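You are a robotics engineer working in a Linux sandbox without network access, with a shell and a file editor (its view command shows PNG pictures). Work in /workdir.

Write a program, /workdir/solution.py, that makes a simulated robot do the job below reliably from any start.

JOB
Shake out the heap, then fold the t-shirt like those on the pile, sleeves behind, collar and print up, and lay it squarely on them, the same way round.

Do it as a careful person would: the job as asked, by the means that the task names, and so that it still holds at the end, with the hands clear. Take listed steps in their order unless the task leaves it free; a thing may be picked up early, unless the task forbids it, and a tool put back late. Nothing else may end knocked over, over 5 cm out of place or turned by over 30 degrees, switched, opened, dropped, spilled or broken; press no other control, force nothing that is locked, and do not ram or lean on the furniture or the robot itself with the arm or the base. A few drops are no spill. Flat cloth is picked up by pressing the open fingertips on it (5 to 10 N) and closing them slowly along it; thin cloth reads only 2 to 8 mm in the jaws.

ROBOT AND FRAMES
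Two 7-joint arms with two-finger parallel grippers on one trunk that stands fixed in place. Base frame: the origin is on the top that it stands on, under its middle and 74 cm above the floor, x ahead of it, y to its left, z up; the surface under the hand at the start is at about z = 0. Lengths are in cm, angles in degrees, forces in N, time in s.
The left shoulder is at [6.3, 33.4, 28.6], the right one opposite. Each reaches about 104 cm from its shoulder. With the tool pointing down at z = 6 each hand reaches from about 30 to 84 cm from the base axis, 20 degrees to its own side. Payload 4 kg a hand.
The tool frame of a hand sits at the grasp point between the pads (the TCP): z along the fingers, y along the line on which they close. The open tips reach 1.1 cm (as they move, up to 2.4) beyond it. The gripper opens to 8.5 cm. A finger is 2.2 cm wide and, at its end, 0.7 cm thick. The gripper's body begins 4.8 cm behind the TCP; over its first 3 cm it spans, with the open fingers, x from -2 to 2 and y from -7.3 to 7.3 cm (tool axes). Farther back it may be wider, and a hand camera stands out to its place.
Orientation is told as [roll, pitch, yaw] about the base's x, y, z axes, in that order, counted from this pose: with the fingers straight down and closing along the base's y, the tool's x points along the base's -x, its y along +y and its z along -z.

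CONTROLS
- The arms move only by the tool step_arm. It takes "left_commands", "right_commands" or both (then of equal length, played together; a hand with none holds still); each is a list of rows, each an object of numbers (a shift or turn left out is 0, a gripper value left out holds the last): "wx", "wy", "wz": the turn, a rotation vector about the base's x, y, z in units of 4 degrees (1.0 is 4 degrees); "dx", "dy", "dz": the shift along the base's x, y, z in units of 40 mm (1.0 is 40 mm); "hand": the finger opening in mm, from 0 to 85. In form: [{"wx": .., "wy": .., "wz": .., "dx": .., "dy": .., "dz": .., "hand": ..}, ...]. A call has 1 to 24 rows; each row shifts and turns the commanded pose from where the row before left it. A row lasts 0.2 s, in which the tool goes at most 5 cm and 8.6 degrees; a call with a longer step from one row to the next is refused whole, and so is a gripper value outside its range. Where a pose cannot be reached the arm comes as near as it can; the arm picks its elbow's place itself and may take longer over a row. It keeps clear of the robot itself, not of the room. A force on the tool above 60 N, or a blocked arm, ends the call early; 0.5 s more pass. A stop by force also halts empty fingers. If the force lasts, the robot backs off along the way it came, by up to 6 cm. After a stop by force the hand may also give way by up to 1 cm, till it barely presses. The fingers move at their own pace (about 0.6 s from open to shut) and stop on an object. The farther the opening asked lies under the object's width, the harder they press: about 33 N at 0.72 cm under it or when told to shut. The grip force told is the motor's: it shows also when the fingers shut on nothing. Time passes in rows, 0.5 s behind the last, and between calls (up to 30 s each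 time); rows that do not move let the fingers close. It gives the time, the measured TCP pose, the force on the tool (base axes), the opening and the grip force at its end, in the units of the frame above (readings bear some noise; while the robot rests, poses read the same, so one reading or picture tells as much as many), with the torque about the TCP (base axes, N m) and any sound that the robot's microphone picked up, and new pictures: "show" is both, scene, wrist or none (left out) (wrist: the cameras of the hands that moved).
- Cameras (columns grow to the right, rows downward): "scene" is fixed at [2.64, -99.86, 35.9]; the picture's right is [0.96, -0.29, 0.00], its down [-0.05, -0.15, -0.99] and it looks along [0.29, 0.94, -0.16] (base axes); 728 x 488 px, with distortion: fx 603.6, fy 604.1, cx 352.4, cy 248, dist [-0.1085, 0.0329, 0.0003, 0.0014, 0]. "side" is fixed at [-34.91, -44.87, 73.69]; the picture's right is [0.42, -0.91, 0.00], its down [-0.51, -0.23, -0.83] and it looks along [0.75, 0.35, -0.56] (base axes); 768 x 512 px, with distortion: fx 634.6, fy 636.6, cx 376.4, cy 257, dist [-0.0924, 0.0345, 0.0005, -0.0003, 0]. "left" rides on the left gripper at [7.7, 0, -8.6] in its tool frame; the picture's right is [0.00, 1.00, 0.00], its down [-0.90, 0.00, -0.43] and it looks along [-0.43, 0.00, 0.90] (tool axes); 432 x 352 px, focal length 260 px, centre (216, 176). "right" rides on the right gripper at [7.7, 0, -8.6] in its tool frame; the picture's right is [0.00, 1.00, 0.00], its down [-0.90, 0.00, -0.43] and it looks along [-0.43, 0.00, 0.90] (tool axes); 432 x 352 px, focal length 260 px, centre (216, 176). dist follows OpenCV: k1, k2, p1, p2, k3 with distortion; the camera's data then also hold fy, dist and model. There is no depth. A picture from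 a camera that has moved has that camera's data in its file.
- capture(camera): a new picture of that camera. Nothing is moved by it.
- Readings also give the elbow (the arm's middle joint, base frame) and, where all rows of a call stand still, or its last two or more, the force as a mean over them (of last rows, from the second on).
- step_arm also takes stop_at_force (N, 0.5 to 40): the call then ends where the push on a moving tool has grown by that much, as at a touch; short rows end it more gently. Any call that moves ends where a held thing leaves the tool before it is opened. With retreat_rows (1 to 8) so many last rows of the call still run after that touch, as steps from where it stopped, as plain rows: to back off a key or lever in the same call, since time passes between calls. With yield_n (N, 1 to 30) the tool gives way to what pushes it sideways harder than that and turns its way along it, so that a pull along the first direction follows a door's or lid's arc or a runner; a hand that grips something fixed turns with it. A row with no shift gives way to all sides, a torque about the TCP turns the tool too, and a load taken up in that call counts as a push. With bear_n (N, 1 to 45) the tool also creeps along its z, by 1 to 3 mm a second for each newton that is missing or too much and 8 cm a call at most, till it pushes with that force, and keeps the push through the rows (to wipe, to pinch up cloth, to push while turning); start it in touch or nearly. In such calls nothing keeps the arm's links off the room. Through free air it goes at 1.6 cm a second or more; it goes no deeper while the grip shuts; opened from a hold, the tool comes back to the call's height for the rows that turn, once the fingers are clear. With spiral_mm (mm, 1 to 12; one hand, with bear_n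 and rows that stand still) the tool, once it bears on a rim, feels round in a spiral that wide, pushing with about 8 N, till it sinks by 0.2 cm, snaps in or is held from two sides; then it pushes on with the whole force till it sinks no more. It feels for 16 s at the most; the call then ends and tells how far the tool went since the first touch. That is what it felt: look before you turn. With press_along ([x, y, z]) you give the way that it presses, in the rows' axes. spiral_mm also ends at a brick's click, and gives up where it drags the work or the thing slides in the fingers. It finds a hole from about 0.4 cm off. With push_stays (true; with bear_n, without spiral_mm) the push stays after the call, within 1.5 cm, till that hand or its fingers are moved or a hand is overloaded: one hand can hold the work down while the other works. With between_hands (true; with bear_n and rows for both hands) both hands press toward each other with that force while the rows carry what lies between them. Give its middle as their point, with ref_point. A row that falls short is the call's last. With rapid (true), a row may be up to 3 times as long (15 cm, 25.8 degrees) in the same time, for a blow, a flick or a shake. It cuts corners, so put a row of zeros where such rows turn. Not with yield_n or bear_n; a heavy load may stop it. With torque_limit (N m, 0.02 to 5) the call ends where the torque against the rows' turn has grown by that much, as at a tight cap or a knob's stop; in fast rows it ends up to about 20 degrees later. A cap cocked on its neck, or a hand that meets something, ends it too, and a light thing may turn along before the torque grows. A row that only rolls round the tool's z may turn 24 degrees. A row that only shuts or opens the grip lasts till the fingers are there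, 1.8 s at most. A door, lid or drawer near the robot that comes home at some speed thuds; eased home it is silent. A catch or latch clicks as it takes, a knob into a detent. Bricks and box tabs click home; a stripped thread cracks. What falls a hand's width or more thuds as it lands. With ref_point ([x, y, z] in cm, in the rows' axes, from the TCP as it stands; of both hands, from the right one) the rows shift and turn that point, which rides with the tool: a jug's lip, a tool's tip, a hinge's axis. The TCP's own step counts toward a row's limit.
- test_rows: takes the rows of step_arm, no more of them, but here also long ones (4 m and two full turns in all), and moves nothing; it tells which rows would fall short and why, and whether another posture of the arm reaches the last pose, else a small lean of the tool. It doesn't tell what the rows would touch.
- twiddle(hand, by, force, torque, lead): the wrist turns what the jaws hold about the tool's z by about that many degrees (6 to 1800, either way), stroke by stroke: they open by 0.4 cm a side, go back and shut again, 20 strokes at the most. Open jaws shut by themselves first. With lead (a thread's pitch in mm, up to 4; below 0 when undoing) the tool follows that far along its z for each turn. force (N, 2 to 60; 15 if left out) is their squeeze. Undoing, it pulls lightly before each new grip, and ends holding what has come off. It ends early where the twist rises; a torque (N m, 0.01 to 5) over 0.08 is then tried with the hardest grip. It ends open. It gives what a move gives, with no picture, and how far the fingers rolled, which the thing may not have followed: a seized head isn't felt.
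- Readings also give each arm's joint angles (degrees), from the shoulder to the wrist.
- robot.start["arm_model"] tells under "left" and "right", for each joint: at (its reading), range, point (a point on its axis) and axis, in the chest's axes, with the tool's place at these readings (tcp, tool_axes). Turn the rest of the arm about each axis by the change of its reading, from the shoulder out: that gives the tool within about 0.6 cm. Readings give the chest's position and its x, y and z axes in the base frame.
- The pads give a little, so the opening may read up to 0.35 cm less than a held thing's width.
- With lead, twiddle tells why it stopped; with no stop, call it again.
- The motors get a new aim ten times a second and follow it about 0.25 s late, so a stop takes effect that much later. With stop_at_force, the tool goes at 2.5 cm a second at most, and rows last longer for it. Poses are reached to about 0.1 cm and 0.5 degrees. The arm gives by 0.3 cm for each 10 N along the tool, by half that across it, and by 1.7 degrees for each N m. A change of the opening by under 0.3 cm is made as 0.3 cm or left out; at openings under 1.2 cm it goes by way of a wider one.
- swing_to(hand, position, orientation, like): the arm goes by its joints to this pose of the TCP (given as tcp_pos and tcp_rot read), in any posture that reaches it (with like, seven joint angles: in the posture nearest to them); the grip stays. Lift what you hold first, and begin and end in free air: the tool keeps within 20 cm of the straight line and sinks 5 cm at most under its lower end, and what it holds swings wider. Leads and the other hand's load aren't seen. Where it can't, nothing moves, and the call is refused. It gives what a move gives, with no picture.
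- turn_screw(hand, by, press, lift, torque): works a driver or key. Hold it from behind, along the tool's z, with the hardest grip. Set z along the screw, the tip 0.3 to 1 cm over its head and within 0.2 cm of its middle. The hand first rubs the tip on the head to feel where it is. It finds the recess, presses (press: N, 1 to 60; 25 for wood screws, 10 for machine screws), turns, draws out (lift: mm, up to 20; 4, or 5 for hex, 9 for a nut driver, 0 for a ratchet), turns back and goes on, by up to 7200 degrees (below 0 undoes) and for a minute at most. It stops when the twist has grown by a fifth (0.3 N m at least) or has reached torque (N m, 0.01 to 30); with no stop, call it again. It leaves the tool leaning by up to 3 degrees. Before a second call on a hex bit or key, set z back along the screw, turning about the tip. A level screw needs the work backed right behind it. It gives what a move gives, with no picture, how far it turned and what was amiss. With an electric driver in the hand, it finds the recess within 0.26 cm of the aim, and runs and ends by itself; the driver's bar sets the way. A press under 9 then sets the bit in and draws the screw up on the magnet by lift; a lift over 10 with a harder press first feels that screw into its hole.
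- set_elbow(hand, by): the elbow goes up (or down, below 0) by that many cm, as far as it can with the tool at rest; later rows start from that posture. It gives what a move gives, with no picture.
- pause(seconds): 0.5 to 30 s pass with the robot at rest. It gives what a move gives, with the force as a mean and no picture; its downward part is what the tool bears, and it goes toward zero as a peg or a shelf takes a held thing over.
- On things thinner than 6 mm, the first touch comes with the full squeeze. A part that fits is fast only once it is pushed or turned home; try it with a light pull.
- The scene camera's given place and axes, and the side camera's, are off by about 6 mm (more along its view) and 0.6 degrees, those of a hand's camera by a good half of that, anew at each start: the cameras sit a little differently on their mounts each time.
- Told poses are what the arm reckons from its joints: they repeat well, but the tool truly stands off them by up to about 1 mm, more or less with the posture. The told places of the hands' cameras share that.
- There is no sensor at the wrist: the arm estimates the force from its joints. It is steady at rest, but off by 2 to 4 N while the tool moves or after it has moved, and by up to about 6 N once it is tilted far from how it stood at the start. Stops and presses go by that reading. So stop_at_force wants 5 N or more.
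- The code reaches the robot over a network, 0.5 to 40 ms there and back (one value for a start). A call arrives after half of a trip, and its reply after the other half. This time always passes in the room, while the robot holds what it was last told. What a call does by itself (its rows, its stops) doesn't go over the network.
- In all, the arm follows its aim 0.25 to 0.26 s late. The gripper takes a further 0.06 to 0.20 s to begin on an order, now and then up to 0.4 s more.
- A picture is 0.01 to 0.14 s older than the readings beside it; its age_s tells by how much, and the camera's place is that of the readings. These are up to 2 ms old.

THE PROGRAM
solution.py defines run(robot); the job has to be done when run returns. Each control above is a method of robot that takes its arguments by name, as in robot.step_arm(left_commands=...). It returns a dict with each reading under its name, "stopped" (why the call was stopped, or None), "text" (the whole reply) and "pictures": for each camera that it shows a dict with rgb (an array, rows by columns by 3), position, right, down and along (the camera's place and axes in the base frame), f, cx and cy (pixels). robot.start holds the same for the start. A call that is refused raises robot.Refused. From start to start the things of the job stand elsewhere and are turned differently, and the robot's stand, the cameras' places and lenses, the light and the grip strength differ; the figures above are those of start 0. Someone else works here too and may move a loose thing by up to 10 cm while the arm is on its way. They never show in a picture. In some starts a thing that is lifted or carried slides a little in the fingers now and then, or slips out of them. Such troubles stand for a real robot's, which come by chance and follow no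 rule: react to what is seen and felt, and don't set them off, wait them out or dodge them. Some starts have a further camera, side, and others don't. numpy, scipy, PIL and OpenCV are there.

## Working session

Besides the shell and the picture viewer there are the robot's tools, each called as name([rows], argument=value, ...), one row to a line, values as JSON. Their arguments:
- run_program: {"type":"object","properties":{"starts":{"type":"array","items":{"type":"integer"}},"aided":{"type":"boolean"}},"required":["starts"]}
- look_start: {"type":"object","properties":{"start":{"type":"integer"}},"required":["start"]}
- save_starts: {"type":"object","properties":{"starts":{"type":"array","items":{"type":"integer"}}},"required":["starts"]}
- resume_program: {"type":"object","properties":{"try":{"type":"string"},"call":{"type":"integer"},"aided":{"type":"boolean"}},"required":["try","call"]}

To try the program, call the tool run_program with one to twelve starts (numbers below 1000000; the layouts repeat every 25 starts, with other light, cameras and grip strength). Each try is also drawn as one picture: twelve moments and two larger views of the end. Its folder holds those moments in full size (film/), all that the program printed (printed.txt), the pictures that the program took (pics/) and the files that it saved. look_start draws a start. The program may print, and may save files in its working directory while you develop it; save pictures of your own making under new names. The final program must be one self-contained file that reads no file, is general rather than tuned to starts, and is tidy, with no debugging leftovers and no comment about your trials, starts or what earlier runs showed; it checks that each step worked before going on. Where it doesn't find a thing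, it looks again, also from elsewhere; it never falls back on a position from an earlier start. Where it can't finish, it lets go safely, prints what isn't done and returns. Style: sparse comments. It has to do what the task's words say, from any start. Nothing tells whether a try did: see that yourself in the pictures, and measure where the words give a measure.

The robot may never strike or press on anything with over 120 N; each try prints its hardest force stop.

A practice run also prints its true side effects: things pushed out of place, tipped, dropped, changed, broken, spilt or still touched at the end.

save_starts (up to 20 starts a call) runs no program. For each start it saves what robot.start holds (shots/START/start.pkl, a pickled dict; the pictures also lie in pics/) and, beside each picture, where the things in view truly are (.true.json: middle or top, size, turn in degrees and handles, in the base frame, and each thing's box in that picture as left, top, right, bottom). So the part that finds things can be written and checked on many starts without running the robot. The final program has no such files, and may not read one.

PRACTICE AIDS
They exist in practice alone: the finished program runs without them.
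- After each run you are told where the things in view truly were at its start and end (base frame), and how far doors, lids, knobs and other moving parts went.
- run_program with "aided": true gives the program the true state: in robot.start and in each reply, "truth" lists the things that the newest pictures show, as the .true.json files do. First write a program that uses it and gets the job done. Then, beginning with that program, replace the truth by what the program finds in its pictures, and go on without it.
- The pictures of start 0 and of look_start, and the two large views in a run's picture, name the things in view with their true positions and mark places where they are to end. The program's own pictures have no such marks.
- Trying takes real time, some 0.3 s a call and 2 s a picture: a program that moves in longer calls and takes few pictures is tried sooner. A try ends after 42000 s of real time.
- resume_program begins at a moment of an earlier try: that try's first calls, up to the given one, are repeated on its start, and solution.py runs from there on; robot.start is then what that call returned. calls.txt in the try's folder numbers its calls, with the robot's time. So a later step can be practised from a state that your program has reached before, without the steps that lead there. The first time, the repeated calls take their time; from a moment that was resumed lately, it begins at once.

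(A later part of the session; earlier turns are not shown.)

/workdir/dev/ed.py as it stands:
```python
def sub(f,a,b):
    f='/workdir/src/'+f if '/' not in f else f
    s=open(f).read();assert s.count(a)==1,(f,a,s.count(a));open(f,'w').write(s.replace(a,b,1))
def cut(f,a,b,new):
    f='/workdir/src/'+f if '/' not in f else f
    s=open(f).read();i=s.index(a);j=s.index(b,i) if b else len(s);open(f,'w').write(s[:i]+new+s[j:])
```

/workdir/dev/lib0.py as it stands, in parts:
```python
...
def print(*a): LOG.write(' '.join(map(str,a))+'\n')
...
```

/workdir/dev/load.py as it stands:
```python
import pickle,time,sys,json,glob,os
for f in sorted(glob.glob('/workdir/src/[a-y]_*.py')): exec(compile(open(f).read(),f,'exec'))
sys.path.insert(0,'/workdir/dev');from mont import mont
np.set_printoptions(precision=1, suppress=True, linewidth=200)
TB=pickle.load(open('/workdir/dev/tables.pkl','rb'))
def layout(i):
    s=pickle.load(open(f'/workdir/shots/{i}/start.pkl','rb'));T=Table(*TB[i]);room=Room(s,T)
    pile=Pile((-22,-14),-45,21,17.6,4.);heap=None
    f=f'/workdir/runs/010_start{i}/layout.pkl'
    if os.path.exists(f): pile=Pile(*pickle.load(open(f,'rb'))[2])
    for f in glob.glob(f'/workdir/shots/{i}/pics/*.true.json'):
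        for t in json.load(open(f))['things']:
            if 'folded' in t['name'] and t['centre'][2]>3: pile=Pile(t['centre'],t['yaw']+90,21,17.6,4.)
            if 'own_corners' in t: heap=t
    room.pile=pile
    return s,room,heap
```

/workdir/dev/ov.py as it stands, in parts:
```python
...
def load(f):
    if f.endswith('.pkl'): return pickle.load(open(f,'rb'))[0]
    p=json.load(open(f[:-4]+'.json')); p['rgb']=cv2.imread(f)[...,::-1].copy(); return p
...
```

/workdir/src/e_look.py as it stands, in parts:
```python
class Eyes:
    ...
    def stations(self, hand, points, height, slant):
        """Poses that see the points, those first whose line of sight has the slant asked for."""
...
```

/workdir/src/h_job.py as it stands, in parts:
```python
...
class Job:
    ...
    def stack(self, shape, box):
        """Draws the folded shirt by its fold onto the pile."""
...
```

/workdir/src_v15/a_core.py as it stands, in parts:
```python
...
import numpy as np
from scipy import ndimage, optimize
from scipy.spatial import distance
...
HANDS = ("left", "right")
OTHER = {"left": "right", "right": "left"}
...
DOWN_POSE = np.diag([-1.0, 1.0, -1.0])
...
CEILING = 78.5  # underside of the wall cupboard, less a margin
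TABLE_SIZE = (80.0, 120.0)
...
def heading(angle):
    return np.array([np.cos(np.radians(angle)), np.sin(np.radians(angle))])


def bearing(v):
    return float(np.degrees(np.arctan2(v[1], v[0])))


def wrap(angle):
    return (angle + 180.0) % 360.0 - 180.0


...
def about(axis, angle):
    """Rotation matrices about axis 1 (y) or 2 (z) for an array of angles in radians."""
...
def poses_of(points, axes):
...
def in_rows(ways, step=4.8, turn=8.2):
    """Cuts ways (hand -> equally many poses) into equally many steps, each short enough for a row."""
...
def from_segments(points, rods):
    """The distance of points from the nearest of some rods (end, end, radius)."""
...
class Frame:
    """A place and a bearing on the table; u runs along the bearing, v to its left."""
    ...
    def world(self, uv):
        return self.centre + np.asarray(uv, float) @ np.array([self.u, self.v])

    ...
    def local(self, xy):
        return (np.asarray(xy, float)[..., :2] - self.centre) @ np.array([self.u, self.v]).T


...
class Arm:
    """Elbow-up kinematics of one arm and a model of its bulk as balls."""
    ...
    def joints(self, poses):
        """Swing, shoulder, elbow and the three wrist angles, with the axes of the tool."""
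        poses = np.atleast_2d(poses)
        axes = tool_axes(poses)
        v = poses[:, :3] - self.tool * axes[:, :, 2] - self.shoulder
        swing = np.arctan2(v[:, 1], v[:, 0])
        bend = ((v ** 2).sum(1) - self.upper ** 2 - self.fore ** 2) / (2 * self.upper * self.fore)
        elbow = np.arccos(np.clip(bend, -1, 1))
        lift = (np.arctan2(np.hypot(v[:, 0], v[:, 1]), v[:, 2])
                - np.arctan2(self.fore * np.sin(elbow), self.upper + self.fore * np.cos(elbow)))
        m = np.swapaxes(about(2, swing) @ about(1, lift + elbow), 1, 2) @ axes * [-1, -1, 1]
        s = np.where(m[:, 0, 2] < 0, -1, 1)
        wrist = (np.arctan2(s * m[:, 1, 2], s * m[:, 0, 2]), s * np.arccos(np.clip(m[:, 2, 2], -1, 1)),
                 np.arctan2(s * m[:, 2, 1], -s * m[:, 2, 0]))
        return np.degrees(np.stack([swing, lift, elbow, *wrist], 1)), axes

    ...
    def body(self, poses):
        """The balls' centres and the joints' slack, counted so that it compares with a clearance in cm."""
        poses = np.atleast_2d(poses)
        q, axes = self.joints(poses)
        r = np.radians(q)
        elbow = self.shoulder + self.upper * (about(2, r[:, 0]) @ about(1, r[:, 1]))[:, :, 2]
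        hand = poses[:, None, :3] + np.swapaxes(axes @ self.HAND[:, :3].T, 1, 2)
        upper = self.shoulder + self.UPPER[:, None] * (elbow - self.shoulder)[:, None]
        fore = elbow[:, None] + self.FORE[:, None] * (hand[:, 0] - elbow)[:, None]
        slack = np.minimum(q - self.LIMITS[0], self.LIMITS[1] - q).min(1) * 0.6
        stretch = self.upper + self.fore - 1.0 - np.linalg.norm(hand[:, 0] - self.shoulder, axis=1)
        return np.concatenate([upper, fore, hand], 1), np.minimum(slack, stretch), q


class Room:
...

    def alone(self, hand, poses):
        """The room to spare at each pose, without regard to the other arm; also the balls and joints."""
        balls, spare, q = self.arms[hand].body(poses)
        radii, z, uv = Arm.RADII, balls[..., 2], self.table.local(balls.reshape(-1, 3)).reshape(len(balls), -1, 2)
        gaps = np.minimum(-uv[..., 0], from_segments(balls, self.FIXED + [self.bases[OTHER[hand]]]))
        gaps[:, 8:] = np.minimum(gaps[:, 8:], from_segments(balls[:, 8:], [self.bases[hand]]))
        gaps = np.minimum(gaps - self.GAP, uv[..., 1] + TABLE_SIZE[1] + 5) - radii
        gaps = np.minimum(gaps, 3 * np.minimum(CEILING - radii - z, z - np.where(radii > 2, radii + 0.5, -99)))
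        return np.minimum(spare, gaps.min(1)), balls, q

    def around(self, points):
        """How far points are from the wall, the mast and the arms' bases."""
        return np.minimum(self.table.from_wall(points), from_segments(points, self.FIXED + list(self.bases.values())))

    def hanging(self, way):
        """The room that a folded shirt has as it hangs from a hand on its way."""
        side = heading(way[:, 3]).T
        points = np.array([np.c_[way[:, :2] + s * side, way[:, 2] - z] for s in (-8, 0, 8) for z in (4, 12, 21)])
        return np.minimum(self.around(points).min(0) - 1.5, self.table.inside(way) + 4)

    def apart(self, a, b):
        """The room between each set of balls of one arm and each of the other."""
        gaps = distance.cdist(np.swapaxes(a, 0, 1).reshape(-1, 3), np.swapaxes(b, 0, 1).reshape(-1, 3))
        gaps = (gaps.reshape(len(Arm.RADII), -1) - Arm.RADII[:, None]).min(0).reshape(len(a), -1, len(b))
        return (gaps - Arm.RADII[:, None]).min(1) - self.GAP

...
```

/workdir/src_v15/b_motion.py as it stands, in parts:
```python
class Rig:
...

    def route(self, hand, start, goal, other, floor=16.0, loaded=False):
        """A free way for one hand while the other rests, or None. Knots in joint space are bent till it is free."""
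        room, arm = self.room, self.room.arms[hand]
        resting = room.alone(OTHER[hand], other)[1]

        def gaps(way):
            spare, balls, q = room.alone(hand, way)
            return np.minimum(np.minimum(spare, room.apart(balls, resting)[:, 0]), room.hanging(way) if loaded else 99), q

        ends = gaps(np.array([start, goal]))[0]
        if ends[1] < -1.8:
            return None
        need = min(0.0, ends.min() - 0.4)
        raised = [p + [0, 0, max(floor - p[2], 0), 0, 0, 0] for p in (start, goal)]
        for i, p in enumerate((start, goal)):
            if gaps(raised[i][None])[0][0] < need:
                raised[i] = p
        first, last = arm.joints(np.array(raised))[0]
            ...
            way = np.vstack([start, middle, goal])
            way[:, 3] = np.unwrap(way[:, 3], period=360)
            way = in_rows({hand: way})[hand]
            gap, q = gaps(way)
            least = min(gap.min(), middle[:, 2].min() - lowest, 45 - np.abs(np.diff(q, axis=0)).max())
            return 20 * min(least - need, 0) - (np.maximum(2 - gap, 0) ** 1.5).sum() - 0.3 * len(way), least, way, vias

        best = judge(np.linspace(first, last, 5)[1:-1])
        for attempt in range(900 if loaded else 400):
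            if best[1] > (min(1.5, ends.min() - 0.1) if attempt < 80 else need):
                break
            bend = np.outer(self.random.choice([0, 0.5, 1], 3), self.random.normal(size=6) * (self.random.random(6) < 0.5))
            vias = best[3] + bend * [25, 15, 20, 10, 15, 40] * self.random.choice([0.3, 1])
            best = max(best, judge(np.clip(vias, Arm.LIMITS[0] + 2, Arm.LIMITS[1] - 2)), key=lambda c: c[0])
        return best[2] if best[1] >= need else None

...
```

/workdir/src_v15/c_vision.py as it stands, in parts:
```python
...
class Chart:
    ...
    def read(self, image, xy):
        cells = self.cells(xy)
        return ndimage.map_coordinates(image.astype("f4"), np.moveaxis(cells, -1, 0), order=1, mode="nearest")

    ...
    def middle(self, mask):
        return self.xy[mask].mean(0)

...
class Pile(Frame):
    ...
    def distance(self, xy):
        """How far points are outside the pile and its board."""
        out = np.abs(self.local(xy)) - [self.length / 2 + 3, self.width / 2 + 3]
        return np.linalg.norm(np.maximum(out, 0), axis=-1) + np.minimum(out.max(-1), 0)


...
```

```bash
cd /workdir && cp -r src src_v28 && cat > dev/e1.py <<'E'
exec(open('/workdir/dev/ed.py').read())
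sub('a_core.py','''        slack = np.minimum(q - self.LIMITS[0], self.LIMITS[1] - q).min(1) * 0.6
        stretch = self.upper + self.fore - 1.0 - np.linalg.norm(hand[:, 0] - self.shoulder, axis=1)
        return np.concatenate([upper, fore, hand], 1), np.minimum(slack, stretch), q
''','''        slack = np.minimum(q - self.LIMITS[0], self.LIMITS[1] - q) * 0.6
        stretch = self.upper + self.fore - 1.0 - np.linalg.norm(hand[:, 0] - self.shoulder, axis=1)
        return np.concatenate([upper, fore, hand], 1), np.c_[slack, stretch], q
''')
cut('a_core.py','    def alone(self','    def around','''    def gaps(self, hand, poses):
        """The room that each ball and joint has to spare, without regard to the other arm; also the balls and joints."""
        balls, slack, q = self.arms[hand].body(poses)
        radii, z, uv = Arm.RADII, balls[..., 2], self.table.local(balls.reshape(-1, 3)).reshape(len(balls), -1, 2)
        gaps = np.minimum(-uv[..., 0], from_segments(balls, self.FIXED + [self.bases[OTHER[hand]]]))
        gaps[:, 8:] = np.minimum(gaps[:, 8:], from_segments(balls[:, 8:], [self.bases[hand]]))
        gaps = np.minimum(gaps - self.GAP, uv[..., 1] + TABLE_SIZE[1] + 5) - radii
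        gaps = np.minimum(gaps, 3 * np.minimum(CEILING - radii - z, z - np.where(radii > 2, radii + 0.5, -99)))
        return np.c_[gaps, slack], balls, q

    def alone(self, hand, poses):
        """The least of the gaps at each pose; also the balls and joints."""
        gaps, balls, q = self.gaps(hand, poses)
        return gaps.min(1), balls, q

''')
cut('a_core.py','    def hanging(self','    def apart','')
cut('b_motion.py','    def route(self','        ends = gaps','''    def route(self, hand, start, goal, other, floor=16.0):
        """A free way for one hand while the other rests, or None. Knots in joint space are bent till it is free."""
        room, arm = self.room, self.room.arms[hand]
        resting = room.alone(OTHER[hand], other)[1]

        def gaps(way):
            spare, balls, q = room.alone(hand, way)
            return np.minimum(spare, room.apart(balls, resting)[:, 0]), q

''')
sub('b_motion.py','range(900 if loaded else 400)','range(400)')
E
python3 dev/e1.py; mv src/f_tow.py dev/old_tow.py; cat > src/f_transfer.py <<'E'


class Transfer:
    """Plans how both hands take the folded shirt by its fold, let it hang, and lay it on the pile.

    A station is the middle (x, y, z) between the pinches, the collar's bearing, and for each hand its pitch about
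    the fold, its yaw and its roll. The stations are moved till the arms and the cloth have room.
    """

    HANG, FREE = 22.0, 9
    WEIGHTS = np.array([0.15, 0.15, 0.15, 0.06] + [0.05] * 6)

    def __init__(self, room, grips, goal):
        """The grips are those of the left and the right hand; the goal is a frame on the place for their middle."""
        self.room, self.goal, top = room, goal, room.pile.top
        self.span = np.linalg.norm(grips[0] - grips[1])
        self.start = Frame(np.mean(grips, 0), bearing(grips[0] - grips[1]) - 90)
        turned = self.start.angle + wrap(goal.angle - self.start.angle)
        first = [(*self.start.world((u, 0)), z, self.start.angle) for u, z in ((0, 4), (1.5, 9), (3, 17), (5, 25))]
        last = [(*goal.world((u, 0)), top + z, turned) for u, z in ((27, 22), (23, 20), (19, 19), (14, 15), (9.5, 11),
                                                                   (5, 7.3), (0, 4))]
        line = np.vstack([first, np.linspace(first[-1], last[0], self.FREE + 2)[1:-1], last])
        line[4:4 + self.FREE, 2] = 29
        self.aim = np.c_[line, np.zeros((len(line), 6))]
        self.hold = np.zeros_like(self.aim)
        self.hold[:, :4] = np.array([100, 1, 0.4, 0.15] + [0] * self.FREE + [0.2, 0.4, 0.7, 1, 1, 1, 1])[:, None] * [2, 2, 3, 0.7]
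        self.hold[4:4 + self.FREE, 2] = 0.1
        self.hold[:, 4:] = (0.02, 0.04, 0.02) * 2
        self.hold[0, 4:] = (30, 0.1, 0.06) * 2

    def poses(self, x, side, flip):
        angle, (pitch, yaw, roll) = np.radians(x[:, 3]), np.radians(x[:, 4:7] if side > 0 else x[:, 7:]).T
        axes = about(2, angle) @ about(1, pitch) @ about(2, yaw + np.pi / 2) @ about(1, roll) @ about(2, flip * np.pi) @ DOWN_POSE
        return poses_of(x[:, :3] + side * self.span / 2 * np.c_[heading(x[:, 3] + 90).T, 0 * angle], axes)

    def rooms(self, x, flips):
        """For each station, all that must stay above zero."""
        room, pile, parts, bodies = self.room, self.room.pile, [], []
        for hand, side, flip in zip(HANDS, (1, -1), flips):
            gaps, balls, q = room.gaps(hand, self.poses(x, side, flip))
            over = balls[:, 12:18, 2] - Arm.RADII[12:18] - pile.top - 0.5 + np.maximum(pile.distance(balls[:, 12:18]), 0)
            parts += [gaps, over, (75 - np.abs(q[:, 3:4])) * np.minimum(np.abs(q[:, 4:5]) / 200, 0.2) + 2]
            bodies.append(balls)
        apart = np.linalg.norm(bodies[0][:, :, None] - bodies[1][:, None], axis=-1) - Arm.RADII - Arm.RADII[:, None]
        frame = heading(x[:, 3]).T, heading(x[:, 3] + 90).T
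        cloth = [np.c_[x[:, :2] + v * frame[1] + np.maximum(down - x[:, 2:3] + 2, 0) * frame[0], np.maximum(x[:, 2] - down, 2)]
                 for v in (-8, 0, 8) for down in (5, 13, 21)]
        hanging = x[:, 2] - self.HANG - pile.top + np.maximum(pile.distance(x[:, :2]) - 3, 0)
        return np.concatenate([*parts, apart.min(2) - room.GAP, room.around(np.stack(cloth, 1)) - 1.5, hanging[:, None]], 1)

    def solve(self, flips, via):
        """Gives the cost and the stations; the first guess is bent toward a place on the way."""
        x, count = self.aim.copy(), len(self.aim)
        free = slice(4, 4 + self.FREE)
        bend = np.sin(np.linspace(0, np.pi, self.FREE + 2)[1:-1, None])
        x[free, :2] += bend * (via - x[free, :2].mean(0))
        x[:, [6, 9]] = 15, -15
        twist = np.kron(np.eye(count) - np.eye(count)[0], np.diag([0] * 4 + [0, 0.04, 0.04] * 2))
        steps = np.kron(np.diff(np.eye(count), axis=0), np.diag(self.WEIGHTS))
        stiff, hold = twist.T @ twist + steps.T @ steps, self.hold.ravel() ** 2
        counts = np.ones((count, 1)) * np.ones(self.rooms(x, flips).shape[1])
        counts[:, -1] = 0
        counts[free, -1] = 1

        def judge(x):
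            nudged = (x + np.r_[np.zeros((1, 10)), 0.05 * np.eye(10)][:, None]).reshape(-1, 10)
            room = self.rooms(nudged, flips).reshape(11, count, -1)
            lack = (np.maximum(2 - room, 0) * 0.5 + 2.5 * np.maximum(0.6 - room, 0)) * counts
            flat, off = x.ravel(), (x - self.aim).ravel()
            slopes = np.moveaxis(lack[1:] - lack[0], 0, 1) / 0.05
            cost = (lack[0] ** 2).sum() + flat @ stiff @ flat + hold @ off ** 2
            push = (slopes @ lack[0][..., None]).ravel() + stiff @ flat + hold * off
            return cost, push, linalg.block_diag(*slopes @ np.swapaxes(slopes, 1, 2)) + stiff + np.diag(hold)

        now, damping = judge(x), 0.1
        for _ in range(70):
            step = np.linalg.solve(now[2] + damping * np.diag(np.tile([1] * 3 + [0.1] * 7, count)), -now[1]).reshape(x.shape)
            new = judge(x + step)
            if new[0] < now[0]:
                gain, x, now, damping = now[0] - new[0], x + step, new, damping / 2.5
                if gain < 0.001 * now[0] and damping < 0.1:
                    break
            else:
                damping = damping * 4 + 0.01
        return now[0], x
E
sed -i 's/^from scipy import ndimage, optimize/from scipy import linalg, ndimage, optimize/' src/a_core.py
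cat > dev/t1.py <<'E'
exec(open('/workdir/dev/load.py').read())
FR={0:(43,-3,255),6:(40,-3,255),11:(40,-3,255),1:(34,-6,165),4:(31,-3,270),10:(31,-6,165),13:(28,0,270),17:(31,-6,270),2:(37,15,150),22:(34,6,195),18:(37,15,150),9:(37,15,135),3:(37,15,150),8:(37,15,150),12:(34,6,195),19:(34,9,120)}
for i,f in FR.items():
    if len(sys.argv)>1 and str(i) not in sys.argv[1:]: continue
    s,room,h=layout(i);p=room.pile;p.length,p.width,p.top=22.3,18.5,4.7
    F=Frame(f[:2],f[2]+180);T=Transfer(room,F.world([(0,6.5),(0,-6.5)]),Frame(p.world((-10.5,0)),p.angle));t0=time.time();o=[]
    for fl in itertools.product((0,1),repeat=2):
        c,x=T.solve(fl,(3,-16) if p.centre[0]<0 else T.aim[8,:2]);w={h:T.poses(x,sg,k) for h,sg,k in zip(HANDS,(1,-1),fl)}
        o.append((c,fl,room.spare(in_rows(w)),x,w))
    c,fl,sp,x,w=min(o,key=lambda o:o[0])
    print(i,round(wrap(p.angle)),[(round(a[0]),round(float(a[2]),1)) for a in o],fl,'end off',T.goal.local(x[-1,:2]),(x[-1]-T.aim[-1])[2:],f'{time.time()-t0:.1f}s')
    if len(sys.argv)>1: print(np.c_[x,room.alone('left',w['left'])[0],room.alone('left',w['left'])[2],room.alone('right',w['right'])[2]].round().astype(int))
E
OPENBLAS_NUM_THREADS=1 python3 dev/t1.py
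```

```text
0 11 [(452, -10.1), (232, -50.0), (260, -50.0), (503, -50.0)] (0, 1) end off [-1.7  0.9] [  1.6   1.7  -2.6   4.3  29.   38.6   6.5 -27. ] 1.8s
6 -13 [(46, 0.5), (53, -50.0), (51, -50.0), (56, -50.0)] (0, 0) end off [ 0.8 -0.8] [  0.   -0.8  27.9 -12.1  34.1  -0.5  -0.  -13.9] 2.3s
11 17 [(350, -10.4), (558, -50.0), (543, -12.0), (589, -50.0)] (0, 0) end off [-1.3  0.7] [  1.5   1.2   2.9   3.7  27.1  50.3   5.5 -17.9] 2.3s
1 39 [(27, -50.0), (45, -50.0), (34, -50.0), (32, -50.0)] (0, 0) end off [ 0.1 -0.1] [  0.   -0.1  29.4 -10.8  -1.3 -21.   -3.1 -24.3] 2.3s
4 27 [(26, 1.2), (33, 1.0), (22, -50.0), (27, -50.0)] (1, 0) end off [0. 0.] [  0.    0.    4.4   2.2  20.6  -4.1  -0.1 -12.9] 0.3s
10 53 [(174, -50.0), (605, -50.0), (217, -50.0), (466, -50.0)] (0, 0) end off [ 0.4 -0.7] [  2.5  -0.1  20.8  36.7  10.8  67.8 -26.8  50.8] 2.3s
13 47 [(25, 0.9), (33, 0.6), (21, 0.6), (28, 0.6)] (1, 0) end off [ 0. -0.] [  0.   -0.   12.8  -0.3   9.4  -6.4  -0.5 -20.3] 1.3s
17 21 [(33, 1.4), (38, 1.1), (32, -50.0), (35, -50.0)] (1, 0) end off [0. 0.] [ 0.   0.   3.8  4.2 37.4 -4.  -0.1 -4.2] 0.3s
2 -20 [(49, -50.0), (61, -50.0), (48, -50.0), (64, -50.0)] (1, 0) end off [0. 0.] [  0.   -0.   -2.5   2.5  17.   -3.    0.8 -16.4] 2.1s
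22 -13 [(45, -50.0), (55, -50.0), (53, -50.0), (77, -50.0)] (0, 0) end off [0. 0.] [  0.   -0.    2.2   1.   31.  -10.8   0.2  -8.8] 2.1s
18 -21 [(42, -50.0), (50, -50.0), (45, -50.0), (52, -50.0)] (0, 0) end off [0. 0.] [  0.   -0.    0.9   1.4  26.4 -16.2  -0.4 -16.1] 2.0s
9 -46 [(39, -8.3), (50, -50.0), (49, -50.0), (60, -50.0)] (0, 0) end off [ 0. -0.] [  0.   -0.   -4.4   0.2  22.    0.1  -0.2 -24.5] 1.6s
3 -69 [(41, -50.0), (49, -50.0), (37, -50.0), (45, -50.0)] (1, 0) end off [-0.  -0.1] [  0.    0.1 -13.4  -6.7   3.    9.    1.  -20.7] 1.7s
8 -64 [(40, -50.0), (49, -50.0), (37, -50.0), (44, -50.0)] (1, 0) end off [-0.  -0.1] [  0.    0.2 -12.8   9.8  11.3   0.6   1.3 -19.3] 1.3s
12 -58 [(42, -50.0), (51, -50.0), (55, -50.0), (63, -50.0)] (0, 0) end off [-0.1 -0.1] [  0.    0.1 -12.2  -1.7  10.    1.3   0.2 -32.2] 1.6s
19 -63 [(37, -50.0), (46, -50.0), (34, -50.0), (41, -50.0)] (1, 0) end off [-0.  -0.1] [  0.    0.2 -16.6   6.7   5.3   4.4  -0.3 -21.4] 1.6s
```

```bash
cd /workdir && cat > src/f_transfer.py <<'E'


class Transfer:
    """Plans how both hands take the folded shirt by its fold, let it hang, and lay it on the pile.

    A station is the middle (x, y, z) between the pinches, the collar's bearing, and for each hand its pitch about
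    the fold, its yaw and its roll. The stations are moved till the arms and the cloth have room.
    """

    HANG, FREE = 22.0, slice(4, 13)
    LIFT = ((0, 4), (1.5, 9), (3, 17), (5, 25))
    LAY = ((27, 22), (23, 20), (19, 19), (14, 15), (9.5, 11), (5, 7.3), (0, 4))

    def __init__(self, room, grips, goal):
        """The grips are those of the left and the right hand; the goal is a frame on the place for their middle."""
        self.room, self.goal, self.span = room, goal, np.linalg.norm(grips[0] - grips[1])
        start = Frame(np.mean(grips, 0), bearing(grips[0] - grips[1]) - 90)
        turned = start.angle + wrap(goal.angle - start.angle)
        first = [(*start.world((u, 0)), z, start.angle) for u, z in self.LIFT]
        last = [(*goal.world((u, 0)), room.pile.top + z, turned) for u, z in self.LAY]
        line = np.vstack([first, np.linspace(first[-1], last[0], 11)[1:-1], last])
        self.aim = np.c_[line, np.zeros((len(line), 6))]
        self.aim[self.FREE, 2] = 29
        firm = np.array([100, 1, 0.4, 0.15] + [0] * 9 + [0.2, 0.4, 0.7, 1, 1, 1, 1])
        self.hold = np.c_[np.outer(firm, [2, 2, 3, 0.7]), np.tile((0.02, 0.04, 0.02), (len(line), 2))]
        self.hold[self.FREE, 2] = 0.1
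        self.hold[0, 4:] = (30, 0.1, 0.06) * 2

    def ways(self, x, flips):
        ways = {}
        for hand, side, flip, turns in zip(HANDS, (1, -1), flips, np.split(x[:, 4:], 2, 1)):
            angle, (pitch, yaw, roll) = np.radians(x[:, 3]), np.radians(turns).T
            axes = about(2, angle) @ about(1, pitch) @ about(2, yaw + np.pi / 2) @ about(1, roll) @ about(2, flip * np.pi)
            ways[hand] = poses_of(x[:, :3] + side * self.span / 2 * np.c_[heading(x[:, 3] + 90).T, 0 * angle], axes @ DOWN_POSE)
        return ways

    def survey(self, x, flips):
        """For each station the joint angles, and then all the gaps that must stay open."""
        room, pile = self.room, self.room.pile
        gaps, balls, joints = zip(*(room.gaps(*item) for item in self.ways(x, flips).items()))
        palms = np.concatenate([b[:, 12:18] for b in balls], 1)
        over_pile = palms[..., 2] - pile.top - 3 + np.maximum(pile.distance(palms), 0)
        apart = np.linalg.norm(balls[0][:, :, None] - balls[1][:, None], axis=-1) - Arm.RADII - Arm.RADII[:, None]
        links = np.concatenate([b[:, :8] for b in balls], 1)
        before_mast = links[..., 0] + (links[..., 2] - 11) / 4 + 2.5 * np.maximum(np.abs(links[..., 1]) - 4, 0) - 6
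        u, v = heading(x[:, 3]).T, heading(x[:, 3] + 90).T
        cloth = np.stack([np.c_[x[:, :2] + s * v + np.maximum(down + 2 - x[:, 2:3], 0) * u, np.maximum(x[:, 2] - down, 2)]
                          for s in (-8, 0, 8) for down in (5, 13, 21)], 1)
        hem = x[:, 2] - self.HANG - pile.top + np.maximum(pile.distance(x[:, :2]) - 3, 0)
        return np.c_[*joints, *gaps, over_pile, apart.min(2) - room.GAP, before_mast, room.around(cloth) - 1.5, hem]

    def solve(self, flips, via, pitch):
        """Gives the cost and the stations. The first guess passes a place and leans the left hand by the pitch."""
        x, count = self.aim.copy(), len(self.aim)
        x[self.FREE, :2] += np.sin(np.linspace(0, np.pi, 11)[1:-1, None]) * (via - x[self.FREE, :2].mean(0))
        x[:, [6, 9]] = 20, -15
        x[:, 4] = pitch * np.clip(np.linspace(-1, 1, count), 0, 1)
        step = np.diff(np.eye(count), axis=0)
        twists = np.kron(np.eye(count) - np.eye(count)[0], np.diag([0] * 4 + [0, 0.04, 0.04] * 2))
        bends = np.vstack([twists, np.kron(step, np.diag([0.15] * 3 + [0.06] + [0.05] * 6))])
        stiff, hold, steps = bends.T @ bends, self.hold.ravel() ** 2, np.kron(step, np.eye(12))

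        def judge(x):
            nudged = (x + 0.02 * np.eye(11, 10, -1)[:, None]).reshape(-1, 10)
            joints, gaps = np.split(self.survey(nudged, flips).reshape(11, count, -1), [12], -1)
            gaps[:, :self.FREE.start, -1] = gaps[:, self.FREE.stop:, -1] = 9
            lack = 0.5 * np.maximum(2 - gaps, 0) + 2.5 * np.maximum(0.6 - gaps, 0)
            slopes = np.moveaxis(lack[1:] - lack[0], 0, 1) / 0.02
            jumps = steps @ joints[0].ravel()
            rates = np.clip(linalg.block_diag(*np.moveaxis(joints[1:] - joints[0], 0, -1)) / 0.02, -50, 50)
            fast = np.abs(jumps) > 30
            rates = (0.01 + 0.1 * fast)[:, None] * (steps @ rates)
            jumps = 0.01 * jumps + 0.1 * fast * (jumps - 30 * np.sign(jumps))
            flat, off = x.ravel(), (x - self.aim).ravel()
            return ((lack[0] ** 2).sum() + jumps @ jumps + flat @ stiff @ flat + hold @ off ** 2,
                    (slopes @ lack[0][..., None]).ravel() + jumps @ rates + stiff @ flat + hold * off,
                    linalg.block_diag(*slopes @ np.swapaxes(slopes, 1, 2)) + rates.T @ rates + stiff + np.diag(hold))

        now, damping = judge(x), 0.3
        for _ in range(80):
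            tried = x - np.linalg.solve(now[2] + damping * np.diag(np.tile([1] * 3 + [0.1] * 7, count)), now[1]).reshape(x.shape)
            new = judge(tried)
            if new[0] >= now[0]:
                damping = damping * 4 + 0.01
                continue
            gain, x, now, damping = now[0] - new[0], tried, new, damping / 2.5
            if gain < 0.001 * now[0] and damping < 0.1:
                break
        return now[0], x
E
cat > dev/t1.py <<'E'
exec(open('/workdir/dev/load.py').read())
FR={0:(43,-3,255),6:(40,-3,255),11:(40,-3,255),1:(34,-6,165),4:(31,-3,270),10:(31,-6,165),13:(28,0,270),17:(31,-6,270),2:(37,15,150),22:(34,6,195),18:(37,15,150),9:(37,15,135),3:(37,15,150),8:(37,15,150),12:(34,6,195),19:(34,9,120)}
for i,f in FR.items():
    if len(sys.argv)>1 and str(i) not in sys.argv[1:]: continue
    s,room,h=layout(i);p=room.pile;p.length,p.width,p.top=22.3,18.5,4.7
    F=Frame(f[:2],f[2]+180);T=Transfer(room,F.world([(0,6.5),(0,-6.5)]),Frame(p.world((-10.5,0)),p.angle));t0=time.time();o=[]
    for fl in itertools.product((0,1),repeat=2):
      for pitch in (0,45):
        c,x=T.solve(fl,(3,-16) if p.centre[0]<0 else T.aim[8,:2],pitch);w=T.ways(x,fl)
        o.append((c,fl,room.spare(in_rows(w)),x,w))
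    c,fl,sp,x,w=min(o,key=lambda o:o[0])
    print(i,round(wrap(p.angle)),' '.join(f'{a[0]:.0f}/{a[2]:.1f}' for a in o),fl,'end off',T.goal.local(x[-1,:2]),(x[-1]-T.aim[-1])[2:],f'{time.time()-t0:.1f}s')
    if len(sys.argv)>1: print(np.c_[x,room.alone('left',w['left'])[0],room.alone('left',w['left'])[2],room.alone('right',w['right'])[2]].round().astype(int))
E
OPENBLAS_NUM_THREADS=1 python3 dev/t1.py
```

```text
0 11 257/-11.0 37/0.4 520/-50.0 262/-50.0 852/-50.0 287/-3.2 1218/-50.0 517/-50.0 (0, 0) end off [ 0.  -0.5] [  0.   -0.   45.7  -2.   23.2   0.2  -0.  -14.6] 5.2s
6 -13 53/0.3 62/0.3 58/-50.0 59/-50.0 223/-4.1 249/-50.0 479/-50.0 518/-50.0 (0, 0) end off [ 1.  -0.7] [ -0.   -1.   17.5 -11.3  29.1   4.3   1.1 -17.2] 5.0s
11 17 751/-10.6 56/-0.1 758/-50.0 293/-50.0 789/-9.5 592/-50.0 779/-50.0 984/-50.0 (0, 0) end off [-0.1 -0.9] [  0.    0.2  56.1  11.5  17.1   0.7  -0.  -15. ] 4.0s
1 39 42/0.1 36/0.3 42/0.4 40/-50.0 225/-50.0 23/0.6 198/-50.0 33/-50.0 (1, 0) end off [ 0.1 -0.1] [  0.   -0.2  45.4 -12.1  -0.3  -2.4   0.5 -14. ] 4.7s
4 27 26/1.2 26/1.0 34/1.0 36/0.6 429/-50.0 172/-3.7 436/-50.0 174/-5.2 (0, 0) end off [ 0. -0.] [  0.   -0.    9.9   0.4  23.3  -8.3   0.2 -20.3] 3.0s
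10 53 549/-9.1 37/0.6 1056/-50.0 283/-50.0 390/-9.8 313/-50.0 1158/-50.0 524/-50.0 (0, 0) end off [ 0.  -0.3] [  0.   -0.5  44.2  -9.2  -4.8  -9.8  -2.7 -26.1] 5.3s
13 47 25/0.7 25/0.7 34/0.5 37/0.6 22/0.6 480/-50.0 29/0.6 448/-50.0 (1, 0) end off [ 0. -0.] [  0.   -0.   14.   -1.   10.5  -4.    0.  -19.9] 3.6s
17 21 33/1.4 33/1.5 39/1.1 39/1.1 461/-50.0 229/-0.3 463/-50.0 205/-4.6 (0, 0) end off [0. 0.] [ 0.  -0.   2.1 -0.7 37.   0.5 -0.1 -9.2] 2.7s
2 -20 308/-50.0 250/-50.0 120/-50.0 127/-50.0 791/-50.0 480/-50.0 274/-50.0 355/-50.0 (0, 1) end off [0.3 0.6] [  0.2   0.2  27.6   0.   32.8  -1.2  -1.2 -17.5] 5.0s
22 -13 852/-50.0 774/-50.0 803/-50.0 707/-50.0 1659/-50.0 1548/-50.0 2198/-50.0 1921/-50.0 (0, 1) end off [0.2 0.9] [  0.2  -0.2   3.9  -6.2  41.9  -1.7   0.3 -11.1] 4.9s
18 -21 820/-50.0 789/-50.0 708/-50.0 934/-50.0 1403/-50.0 782/-50.0 989/-50.0 620/-50.0 (1, 1) end off [ 0.5 -0.2] [  0.3  -0.3  59.   33.9  -2.3  -9.5   2.5 -15.1] 5.2s
9 -46 74/-50.0 62/-0.0 83/-50.0 72/-0.1 165/-50.0 96/-1.4 142/-50.0 105/-1.5 (0, 0) end off [ 0.6 -1.2] [  0.6  -0.3  63.4  26.   12.    5.7   3.2 -24.6] 5.6s
3 -69 1159/-50.0 1132/-50.0 1082/-50.0 1095/-50.0 1197/-50.0 1112/-50.0 1131/-50.0 996/-50.0 (1, 1) end off [ 0.3 -0.1] [  0.   -0.5  31.4 -33.1  27.2  13.5   6.5 -16.5] 5.4s
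8 -64 1086/-50.0 1069/-50.0 1093/-50.0 1089/-50.0 1291/-50.0 1109/-50.0 1202/-50.0 1044/-50.0 (1, 1) end off [ 0.3 -0.1] [  0.   -0.5  34.4 -33.3  26.4   8.3   6.9 -23.1] 5.6s
12 -58 849/-50.0 863/-50.0 790/-50.0 786/-50.0 1415/-50.0 1284/-50.0 1380/-50.0 969/-50.0 (0, 1) end off [ 1.2 -1.1] [  0.6  -0.8  52.2  27.2  10.    6.7   6.7 -31.2] 5.6s
19 -63 956/-50.0 974/-50.0 1053/-50.0 1020/-50.0 1245/-50.0 934/-50.0 1216/-50.0 959/-50.0 (1, 0) end off [ 0.3 -0.1] [  0.   -0.6  34.  -28.5  22.2   8.2   1.8  -6.9] 5.1s
```

```bash
cd /workdir && OPENBLAS_NUM_THREADS=1 python3 dev/t1.py 9 3 22
```

```text
22 -13 852/-50.0 774/-50.0 803/-50.0 707/-50.0 1659/-50.0 1548/-50.0 2198/-50.0 1921/-50.0 (0, 1) end off [0.2 0.9] [  0.2  -0.2   3.9  -6.2  41.9  -1.7   0.3 -11.1] 6.0s
[[  34    6    4   15    0   -2   22    0    2  -31    1  -21   33  143   66  -20  -11   27   42  119   68   34 -143]
 [  35    6    9   15  -12    1   13    1    1  -42    2  -37   20  140   32    2    6   20   40  117   68   46 -145]
 [  37    7   17   16  -10    5   13    0    0  -41    5  -35    7  132    0   24   36   20   30  111   56   52 -127]
 [  37    6   25   16   -3    4   23    0    0  -34    4  -22    0  124  -25   41   66   23   20  104   41   58 -106]
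 [  30    2   28   11   -1    1   29   -1    0  -29    5  -28   -8  127  -31   45   69   25    5  115   35   57  -94]
 [  22   -3   29    4    0    1   32   -2   -3  -25    7  -42  -12  130  -33   43   64   35  -14  127   24   53  -68]
 [  15   -6   29    0    2    0   35   -5   -2  -23    7  -58  -13  131  -32   37   53   56  -30  134    9   54  -37]
 [  11  -10   30   -2    5    1   39   -7    1  -16    6  -66  -11  133  -42   30   55   84  -34  132   -6   65   -4]
 [   8  -14   30  -12   11    4   44   -6   -2   -4    4  -63   -5  130  -58   35   73  105  -27  127   -7   79   29]
 [  10  -17   32  -46   11   22   46    7  -50    5    6  -53   10  109  -51   58   84   63  -30  124   11   86   68]
 [  -4  -27   35   14   26  -18   44   -4   50  -49    2  -92    5  120  -88   18   70  -43  -20  130  -11  114  162]
 [  -5  -24   36   10   29  -13   38    5   29  -47    2  -90    3  116  -60   27   40  -68  -18  131  -17  113  166]
 [  -4  -29   35   23   44   -9   33    0   64  -37    4  -92   10  115  -90   21   50  -17  -28  129   -9  115  165]
 [  -1  -16   28  -29   44    5   47   -7  -29   13    5  -59   21  117  -65   67   78  114  -16  126    9   78   81]
 [  -9  -18   25  -15   35   -5   17  -14    1    1    1  -81   23  104  -47   61   51  155   -1  121   -1   74   80]
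 [ -14  -18   24  -14   30    5    6  -19    2   -9    1  -94   26   95  -34   63   20  169    9  114   -8   75   93]
 [ -19  -16   20  -13   38    5    7  -14    1  -10    1  -96   29  104  -48   55   31  168   15  115  -10   65   95]
 [ -23  -15   16  -13   47    7    5  -10    0  -10    1  -97   37  106  -62   56   42  168   21  114  -12   56   98]
 [ -27  -14   12  -13   56   11    5   -4   -1  -10    0  -98   46  107  -73   59   51  168   26  114  -14   45  102]
 [ -32  -12    9  -13    4   -6   42   -2    0  -11    8 -145   38  126  -46  -30   11  168   33  108  -17   42  103]]
9 -46 74/-50.0 62/-0.0 83/-50.0 72/-0.1 165/-50.0 96/-1.4 142/-50.0 105/-1.5 (0, 0) end off [ 0.6 -1.2] [  0.6  -0.3  63.4  26.   12.    5.7   3.2 -24.6] 6.0s
[[  37   15    4  -45    0    2   21    0    0  -20   13   -7   42  109  -24   46  146   62   39  114  -36   10 -129]
 [  38   14    9  -45    0    1   25   -1    0  -21   15   -7   38  103  -23   57  143   61   32  115  -27   14 -139]
 [  39   13   17  -45    0    1   25   -2    0  -22   19   -8   32   96  -21   69  137   60   23  111  -16   26 -152]
 [  39   11   24  -45    0    1   25   -2    0  -22   17  -10   26   90  -21   79  131   59   14  108  -12   38 -157]
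 [  31    5   27  -46    0    1   25   -2    0  -22   10  -20   18   97  -23   77  123   67    1  117  -15   43 -148]
 [  24    0   28  -47    1    1   25   -2    0  -22    7  -32   13  103  -25   73  113   80  -10  124  -19   50 -133]
 [  17   -5   29  -47    1    1   25   -2    0  -21    6  -45   10  105  -27   69  102  101  -18  129  -22   61 -113]
 [  11  -10   29  -47    2    1   26   -3    0  -21    6  -57    9  106  -28   64   91  126  -20  129  -22   72  -90]
 [   5  -13   29  -47    2    1   26   -4    0  -20    6  -66   11  104  -28   62   82  147  -17  127  -19   79  -71]
 [   1  -16   29  -47    4    1   26   -5    0  -20    6  -74   13  101  -28   61   75  159  -12  124  -16   82  -60]
 [  -2  -18   29  -48    7    1   25   -7    0  -19    5  -78   16   97  -28   62   69  165   -7  120  -13   83  -55]
 [  -5  -19   29  -48   10    1   25   -9    0  -18    5  -81   19   93  -28   64   65  167   -3  117  -10   84  -55]
 [  -7  -20   29  -47   13    1   24  -11    0  -16    5  -83   22   89  -29   66   61  167    0  115   -8   84  -56]
 [  -8  -22   27  -46   15    2   24  -12    0  -13    3  -85   25   88  -30   66   59  167    2  115   -5   80  -57]
 [ -11  -20   25  -46   21    1   21  -11    0  -15    5  -87   28   88  -31   68   57  167    7  114   -7   76  -56]
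 [ -14  -17   24  -46   27    1   17   -8    0  -17    3  -90   30   89  -32   72   54  166   12  111  -11   74  -55]
 [ -17  -13   20  -46   34    0    9   -6    0  -19    1  -94   36   88  -32   76   53  164   20  108  -15   68  -53]
 [ -21  -10   16  -46   36    3    4   -3    0  -21    1  -99   39   91  -33   72   50  164   27  106  -19   61  -49]
 [ -24   -7   12  -46   48    8    7    1    1  -22    1  -98   46   97  -43   71   54  162   33  104  -24   55  -46]
 [ -28   -4    9  -46   63   26   12    6    3  -25    0  -98   54  100  -54   73   45  164   39  100  -32   52  -39]]
3 -69 1159/-50.0 1132/-50.0 1082/-50.0 1095/-50.0 1197/-50.0 1112/-50.0 1131/-50.0 996/-50.0 (1, 1) end off [ 0.3 -0.1] [  0.   -0.5  31.4 -33.1  27.2  13.5   6.5 -16.5] 5.4s
[[  37   15    4  -30    0   -3   32    0    9  -13   14    2   45  110  -34   51  -27   55   40  107    9   20  -23]
 [  38   14    9  -30    0   -2   30   -1    6  -17   22    0   38  107  -31   56  -36   53   33  110    9   20  -21]
 [  40   13   17  -30    0   -1   29   -1    4  -19   21   -1   30  101  -27   66  -45   51   24  107    6   31  -18]
 [  39   12   24  -31    0   -1   28   -2    3  -19   15   -4   24   95  -26   76  -52   51   16  103    3   42  -13]
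 [  32    6   27  -36    0   -1   28   -2    3  -19    9  -15   17  101  -27   76  -58   59    3  114   -3   44    3]
 [  25    0   28  -41    1   -1   29   -3    3  -19    7  -27   12  105  -29   74  -65   71   -8  122  -11   50   24]
 [  18   -5   29  -46    2   -1   30   -3    4  -18    7  -40   11  105  -31   72  -71   91  -16  126  -16   60   50]
 [  13   -9   29  -52    3   -1   31   -5    4  -15    8  -49   15  101  -33   73  -74  110  -17  125  -16   71   74]
 [  10  -13   29  -63    6    0   36   -8    2   -7   15  -53   23   91  -35   80  -72  109  -13  121   -9   79   82]
 [  12  -17   30  -75    6    6   47   -6   -9    9   12  -51   36   74  -41   92  -67   78  -16  121    6   83   72]
 [   7  -23   35  -86   -8   24   47    6  -49   14    4  -57   30   79  -53   77  -66   41  -46  125   19   98   88]
 [  -7  -27   36  -10   24  -14   50   27   69  -27    3  -81   11  115  -83   41  -96  -48  -21  136  -22  113  167]
 [ -10  -30   31  -19   14  -10   41   30   48  -21    3  -89   18  101  -53   38 -119  -90  -13  136  -36   90  165]
 [ -15  -32   27  -54   -9   -7   32   30   56  -23    1  -94   29   83  -30   47 -103 -126   12  123  -40   81  166]
 [ -11  -31   27  -49  -30  -15   36   36   93  -34    1  -95   22  101  -32   22  -86  -94   22  143  -44   81  166]
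 [ -17  -23   24  -71   -3   -2   51  -32  -16   22    3  -83   33   98  -64   57  -57  135   12  118   33   68  121]
 [ -21  -19   20  -69   10   -3   38  -13   -1   -3    5  -91   34   95  -50   56  -82  155   21  104    8   67  131]
 [ -23  -15   16  -69   17   -5   31   -4    3  -12    3  -95   38   95  -44   59  -88  160   27  102   -6   62  139]
 [ -24  -11   12  -69   24  -12   28    5    5  -16    2  -97   43   95  -44   63  -83  163   33  103  -18   54  149]
 [ -26   -7    9  -69   31  -33   27   13    6  -17    1  -98   54   88  -43   76  -66  163   38  103  -31   47  160]]
```

```bash
cd /workdir && cat > dev/e1.py <<'E'
exec(open('/workdir/dev/ed.py').read())
sub('a_core.py','''        swing = np.arctan2(v[:, 1], v[:, 0])
''','''        inward = -0.6 * np.sign(self.shoulder[1])
        swing = (np.arctan2(v[:, 1], v[:, 0]) - inward + np.pi) % (2 * np.pi) + inward - np.pi
''')
sub('f_transfer.py','''        before_mast = links[..., 0] + (links[..., 2] - 11) / 4 + 2.5 * np.maximum(np.abs(links[..., 1]) - 4, 0) - 6
''','''        before_mast = links[..., 0] + (links[..., 2] - 11) / 4 + 2.5 * np.maximum(np.abs(links[..., 1]) - 4, 0) - 6
''')
E
python3 dev/e1.py; cat > dev/t1.py <<'E'
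exec(open('/workdir/dev/load.py').read())
FR={2:(37,15,150),22:(34,6,195),18:(37,15,150),9:(37,15,135),24:(37,15,135),3:(37,15,150),8:(37,15,150),12:(37,15,150),19:(34,9,120),20:(37,15,150)}
for i,f in FR.items():
  for sh in (0,4,8):
    if len(sys.argv)>1 and str(i) not in sys.argv[1:]: continue
    s,room,h=layout(i);p=room.pile;p.length,p.width,p.top=22.3,18.5,4.7
    F=Frame(f[:2],f[2]+180);T=Transfer(room,F.world([(0,6.5),(0,-6.5)]),Frame(p.world((-10.5+sh,0)),p.angle));t0=time.time();o=[]
    for fl in ((0,0),(0,1)):
      for pitch in (45,75):
        c,x=T.solve(fl,(3,-16) if p.centre[0]<0 else T.aim[8,:2],pitch);w=T.ways(x,fl)
        o.append((c,fl,room.spare(in_rows(w)),x,w))
    c,fl,sp,x,w=min(o,key=lambda o:o[0])
    print(i,round(wrap(p.angle)),sh,' '.join(f'{a[0]:.0f}/{a[2]:.1f}' for a in o),fl,'end off',T.goal.local(x[-1,:2]),(x[-1]-T.aim[-1])[2:],f'{time.time()-t0:.1f}s')
    if len(sys.argv)>1: print(np.c_[x,room.alone('left',w['left'])[0],room.alone('left',w['left'])[2],room.alone('right',w['right'])[2]].round().astype(int))
E
OPENBLAS_NUM_THREADS=1 python3 dev/t1.py
```

```text
2 -20 0 250/-50.0 257/-5.0 127/-50.0 128/0.1 (0, 1) end off [0.1 0.6] [  0.2  -0.1   6.5  -1.6  33.1  -1.1  -0.2 -20.2] 2.9s
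2 -20 4 192/-50.0 193/-50.0 68/-0.5 75/-0.7 (0, 1) end off [ 0.9 -0.1] [  0.6  -1.2  63.6 -23.2   4.4  -7.2  -2.3 -16.1] 2.9s
2 -20 8 410/-50.0 411/-50.0 58/-0.1 62/-0.4 (0, 1) end off [ 0.  -0.2] [  0.1  -0.2  53.7  -2.3   2.8  -4.5  -2.2 -14.9] 2.7s
22 -13 0 282/-50.0 251/-50.0 146/-50.0 110/-50.0 (0, 1) end off [2.1 0. ] [  1.   -2.2  69.2 -22.    4.7  -5.3  -2.4  -9. ] 2.6s
22 -13 4 207/-50.0 207/-50.0 69/-50.0 72/-0.3 (0, 1) end off [0.6 0. ] [ 0.4 -0.7 60.2 -5.2  3.  -9.9 -3.4 -8.9] 2.7s
22 -13 8 202/-50.0 204/-50.0 64/-50.0 65/0.0 (0, 1) end off [ 0.1 -0. ] [  0.   -0.2  52.   -0.4   4.6 -11.2  -3.   -9.2] 2.7s
18 -21 0 176/-5.9 177/-6.1 58/-50.0 59/0.0 (0, 1) end off [ 0.3 -0.1] [  0.3  -0.6  58.   -9.5   4.9   0.9  -1.7 -13.9] 2.7s
18 -21 4 174/-5.8 174/-5.9 55/0.0 55/0.4 (0, 1) end off [-0.  -0.1] [  0.   -0.1  49.6   8.3   5.5  -4.1  -0.4 -14. ] 2.8s
18 -21 8 182/-5.6 189/-5.7 69/-0.1 68/0.1 (0, 1) end off [-0.1 -0.3] [  0.   -0.1  42.9  16.7   3.9  -8.4   1.7 -13.8] 2.8s
9 -46 0 62/-0.0 77/-0.4 72/-0.1 69/-50.0 (0, 0) end off [ 0.6 -1.2] [  0.6  -0.3  63.4  26.   12.    5.7   3.2 -24.6] 2.0s
9 -46 4 56/0.3 59/0.2 61/-50.0 68/-50.0 (0, 0) end off [ 0.5 -1.3] [  0.5  -0.3  54.6  25.8   4.8   2.2   0.6 -15.6] 2.6s
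9 -46 8 41/0.5 48/0.5 49/-50.0 53/0.4 (0, 0) end off [ 0.3 -0.3] [  0.2  -0.2  43.5  21.6  -0.5   5.6  -0.9 -18.7] 2.6s
24 -45 0 44/0.4 44/0.5 53/0.3 53/0.4 (0, 0) end off [ 0.4 -0.1] [  0.4  -0.1  61.7  11.8  19.8   5.5   1.  -15.7] 2.6s
24 -45 4 39/0.6 39/0.5 53/0.6 53/-50.0 (0, 0) end off [ 0.2 -0.4] [  0.2  -0.2  52.7   7.5  10.2  -1.3   0.6 -13.6] 2.6s
24 -45 8 39/0.6 39/0.6 48/0.6 48/-50.0 (0, 0) end off [ 0.1 -0.1] [  0.   -0.1  39.7  -0.5  11.7  -7.8   0.4 -12.4] 2.7s
3 -69 0 179/-5.2 637/-11.0 56/0.6 507/-9.3 (0, 1) end off [ 0.4 -0.2] [  0.   -0.6  37.3 -23.3  24.7  13.2   7.5 -27.2] 2.8s
3 -69 4 684/-50.0 2892/-11.2 321/-9.7 3827/-50.0 (0, 1) end off [ 0.1 -0. ] [  0.   -0.1  38.4   3.4  27.    6.1   5.5 -11.4] 2.4s
3 -69 8 302/-10.2 1896/-11.5 229/-10.2 2539/-11.6 (0, 1) end off [0. 0.] [  0.    0.   29.5   7.   33.2  -0.7   2.2 -12.5] 3.0s
8 -64 0 173/-6.1 478/-11.8 58/-0.2 440/-1.0 (0, 1) end off [ 0.2 -0.1] [  0.   -0.2  44.2  -8.8  22.6   9.5   4.  -23.8] 2.1s
8 -64 4 173/-5.6 1847/-10.9 469/0.4 1177/-50.0 (0, 0) end off [ 0.1 -0. ] [  0.   -0.1  30.6  -5.3  25.5   3.1   1.2 -16.3] 2.8s
8 -64 8 723/-10.0 4018/-50.0 604/-8.7 4911/-50.0 (0, 1) end off [0. 0.] [  0.    0.   19.5   1.4  32.7  -4.5  -0.  -19.9] 2.7s
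12 -58 0 191/-6.2 194/-6.3 71/0.1 75/-50.0 (0, 1) end off [ 1.3 -0.9] [  0.7  -1.   51.7  26.7   9.3   8.    3.3 -20.8] 2.5s
12 -58 4 226/-5.7 173/-6.3 76/-50.0 55/0.6 (0, 1) end off [ 0.5 -0.2] [  0.2  -0.6  32.9 -11.6   9.5  -3.1   8.4 -31.4] 1.9s
12 -58 8 315/-10.7 257/-9.0 200/-10.4 630/-8.5 (0, 1) end off [ 0.1 -0. ] [  0.   -0.1  28.9  -2.1  17.   -7.4   2.9 -24.3] 2.6s
19 -63 0 39/0.6 348/-11.4 54/-50.0 717/-50.0 (0, 0) end off [ 0.3 -0.1] [  0.1  -0.3  41.3  -9.8  18.9   7.3   3.  -15.6] 2.6s
19 -63 4 49/0.6 2227/-10.8 476/-0.2 2396/-9.0 (0, 0) end off [ 0.1 -0. ] [  0.   -0.   32.9  -0.9  24.6   1.   -0.2 -10.3] 2.7s
19 -63 8 495/-9.9 3937/-10.8 1142/-50.0 5320/-50.0 (0, 0) end off [ 0. -0.] [ 0.  -0.  31.3  2.6 30.1 -4.8 -2.  -4.5] 2.6s
20 -66 0 175/-5.2 264/-11.3 57/0.6 2656/-50.0 (0, 1) end off [ 0.5 -0.3] [  0.1  -0.6  35.4 -27.3  19.8   9.6   6.4 -29.8] 2.7s
20 -66 4 175/-5.7 1214/-50.0 462/0.3 1422/-10.8 (0, 0) end off [ 0.1 -0. ] [  0.   -0.1  27.5  -4.8  20.9   6.   -3.3 -23.1] 2.8s
20 -66 8 1010/-50.0 3799/-10.7 1054/-9.5 4058/-9.1 (0, 0) end off [ 0. -0.] [  0.    0.   28.    1.7  28.6  -1.4  -7.4 -13.5] 2.7s
```

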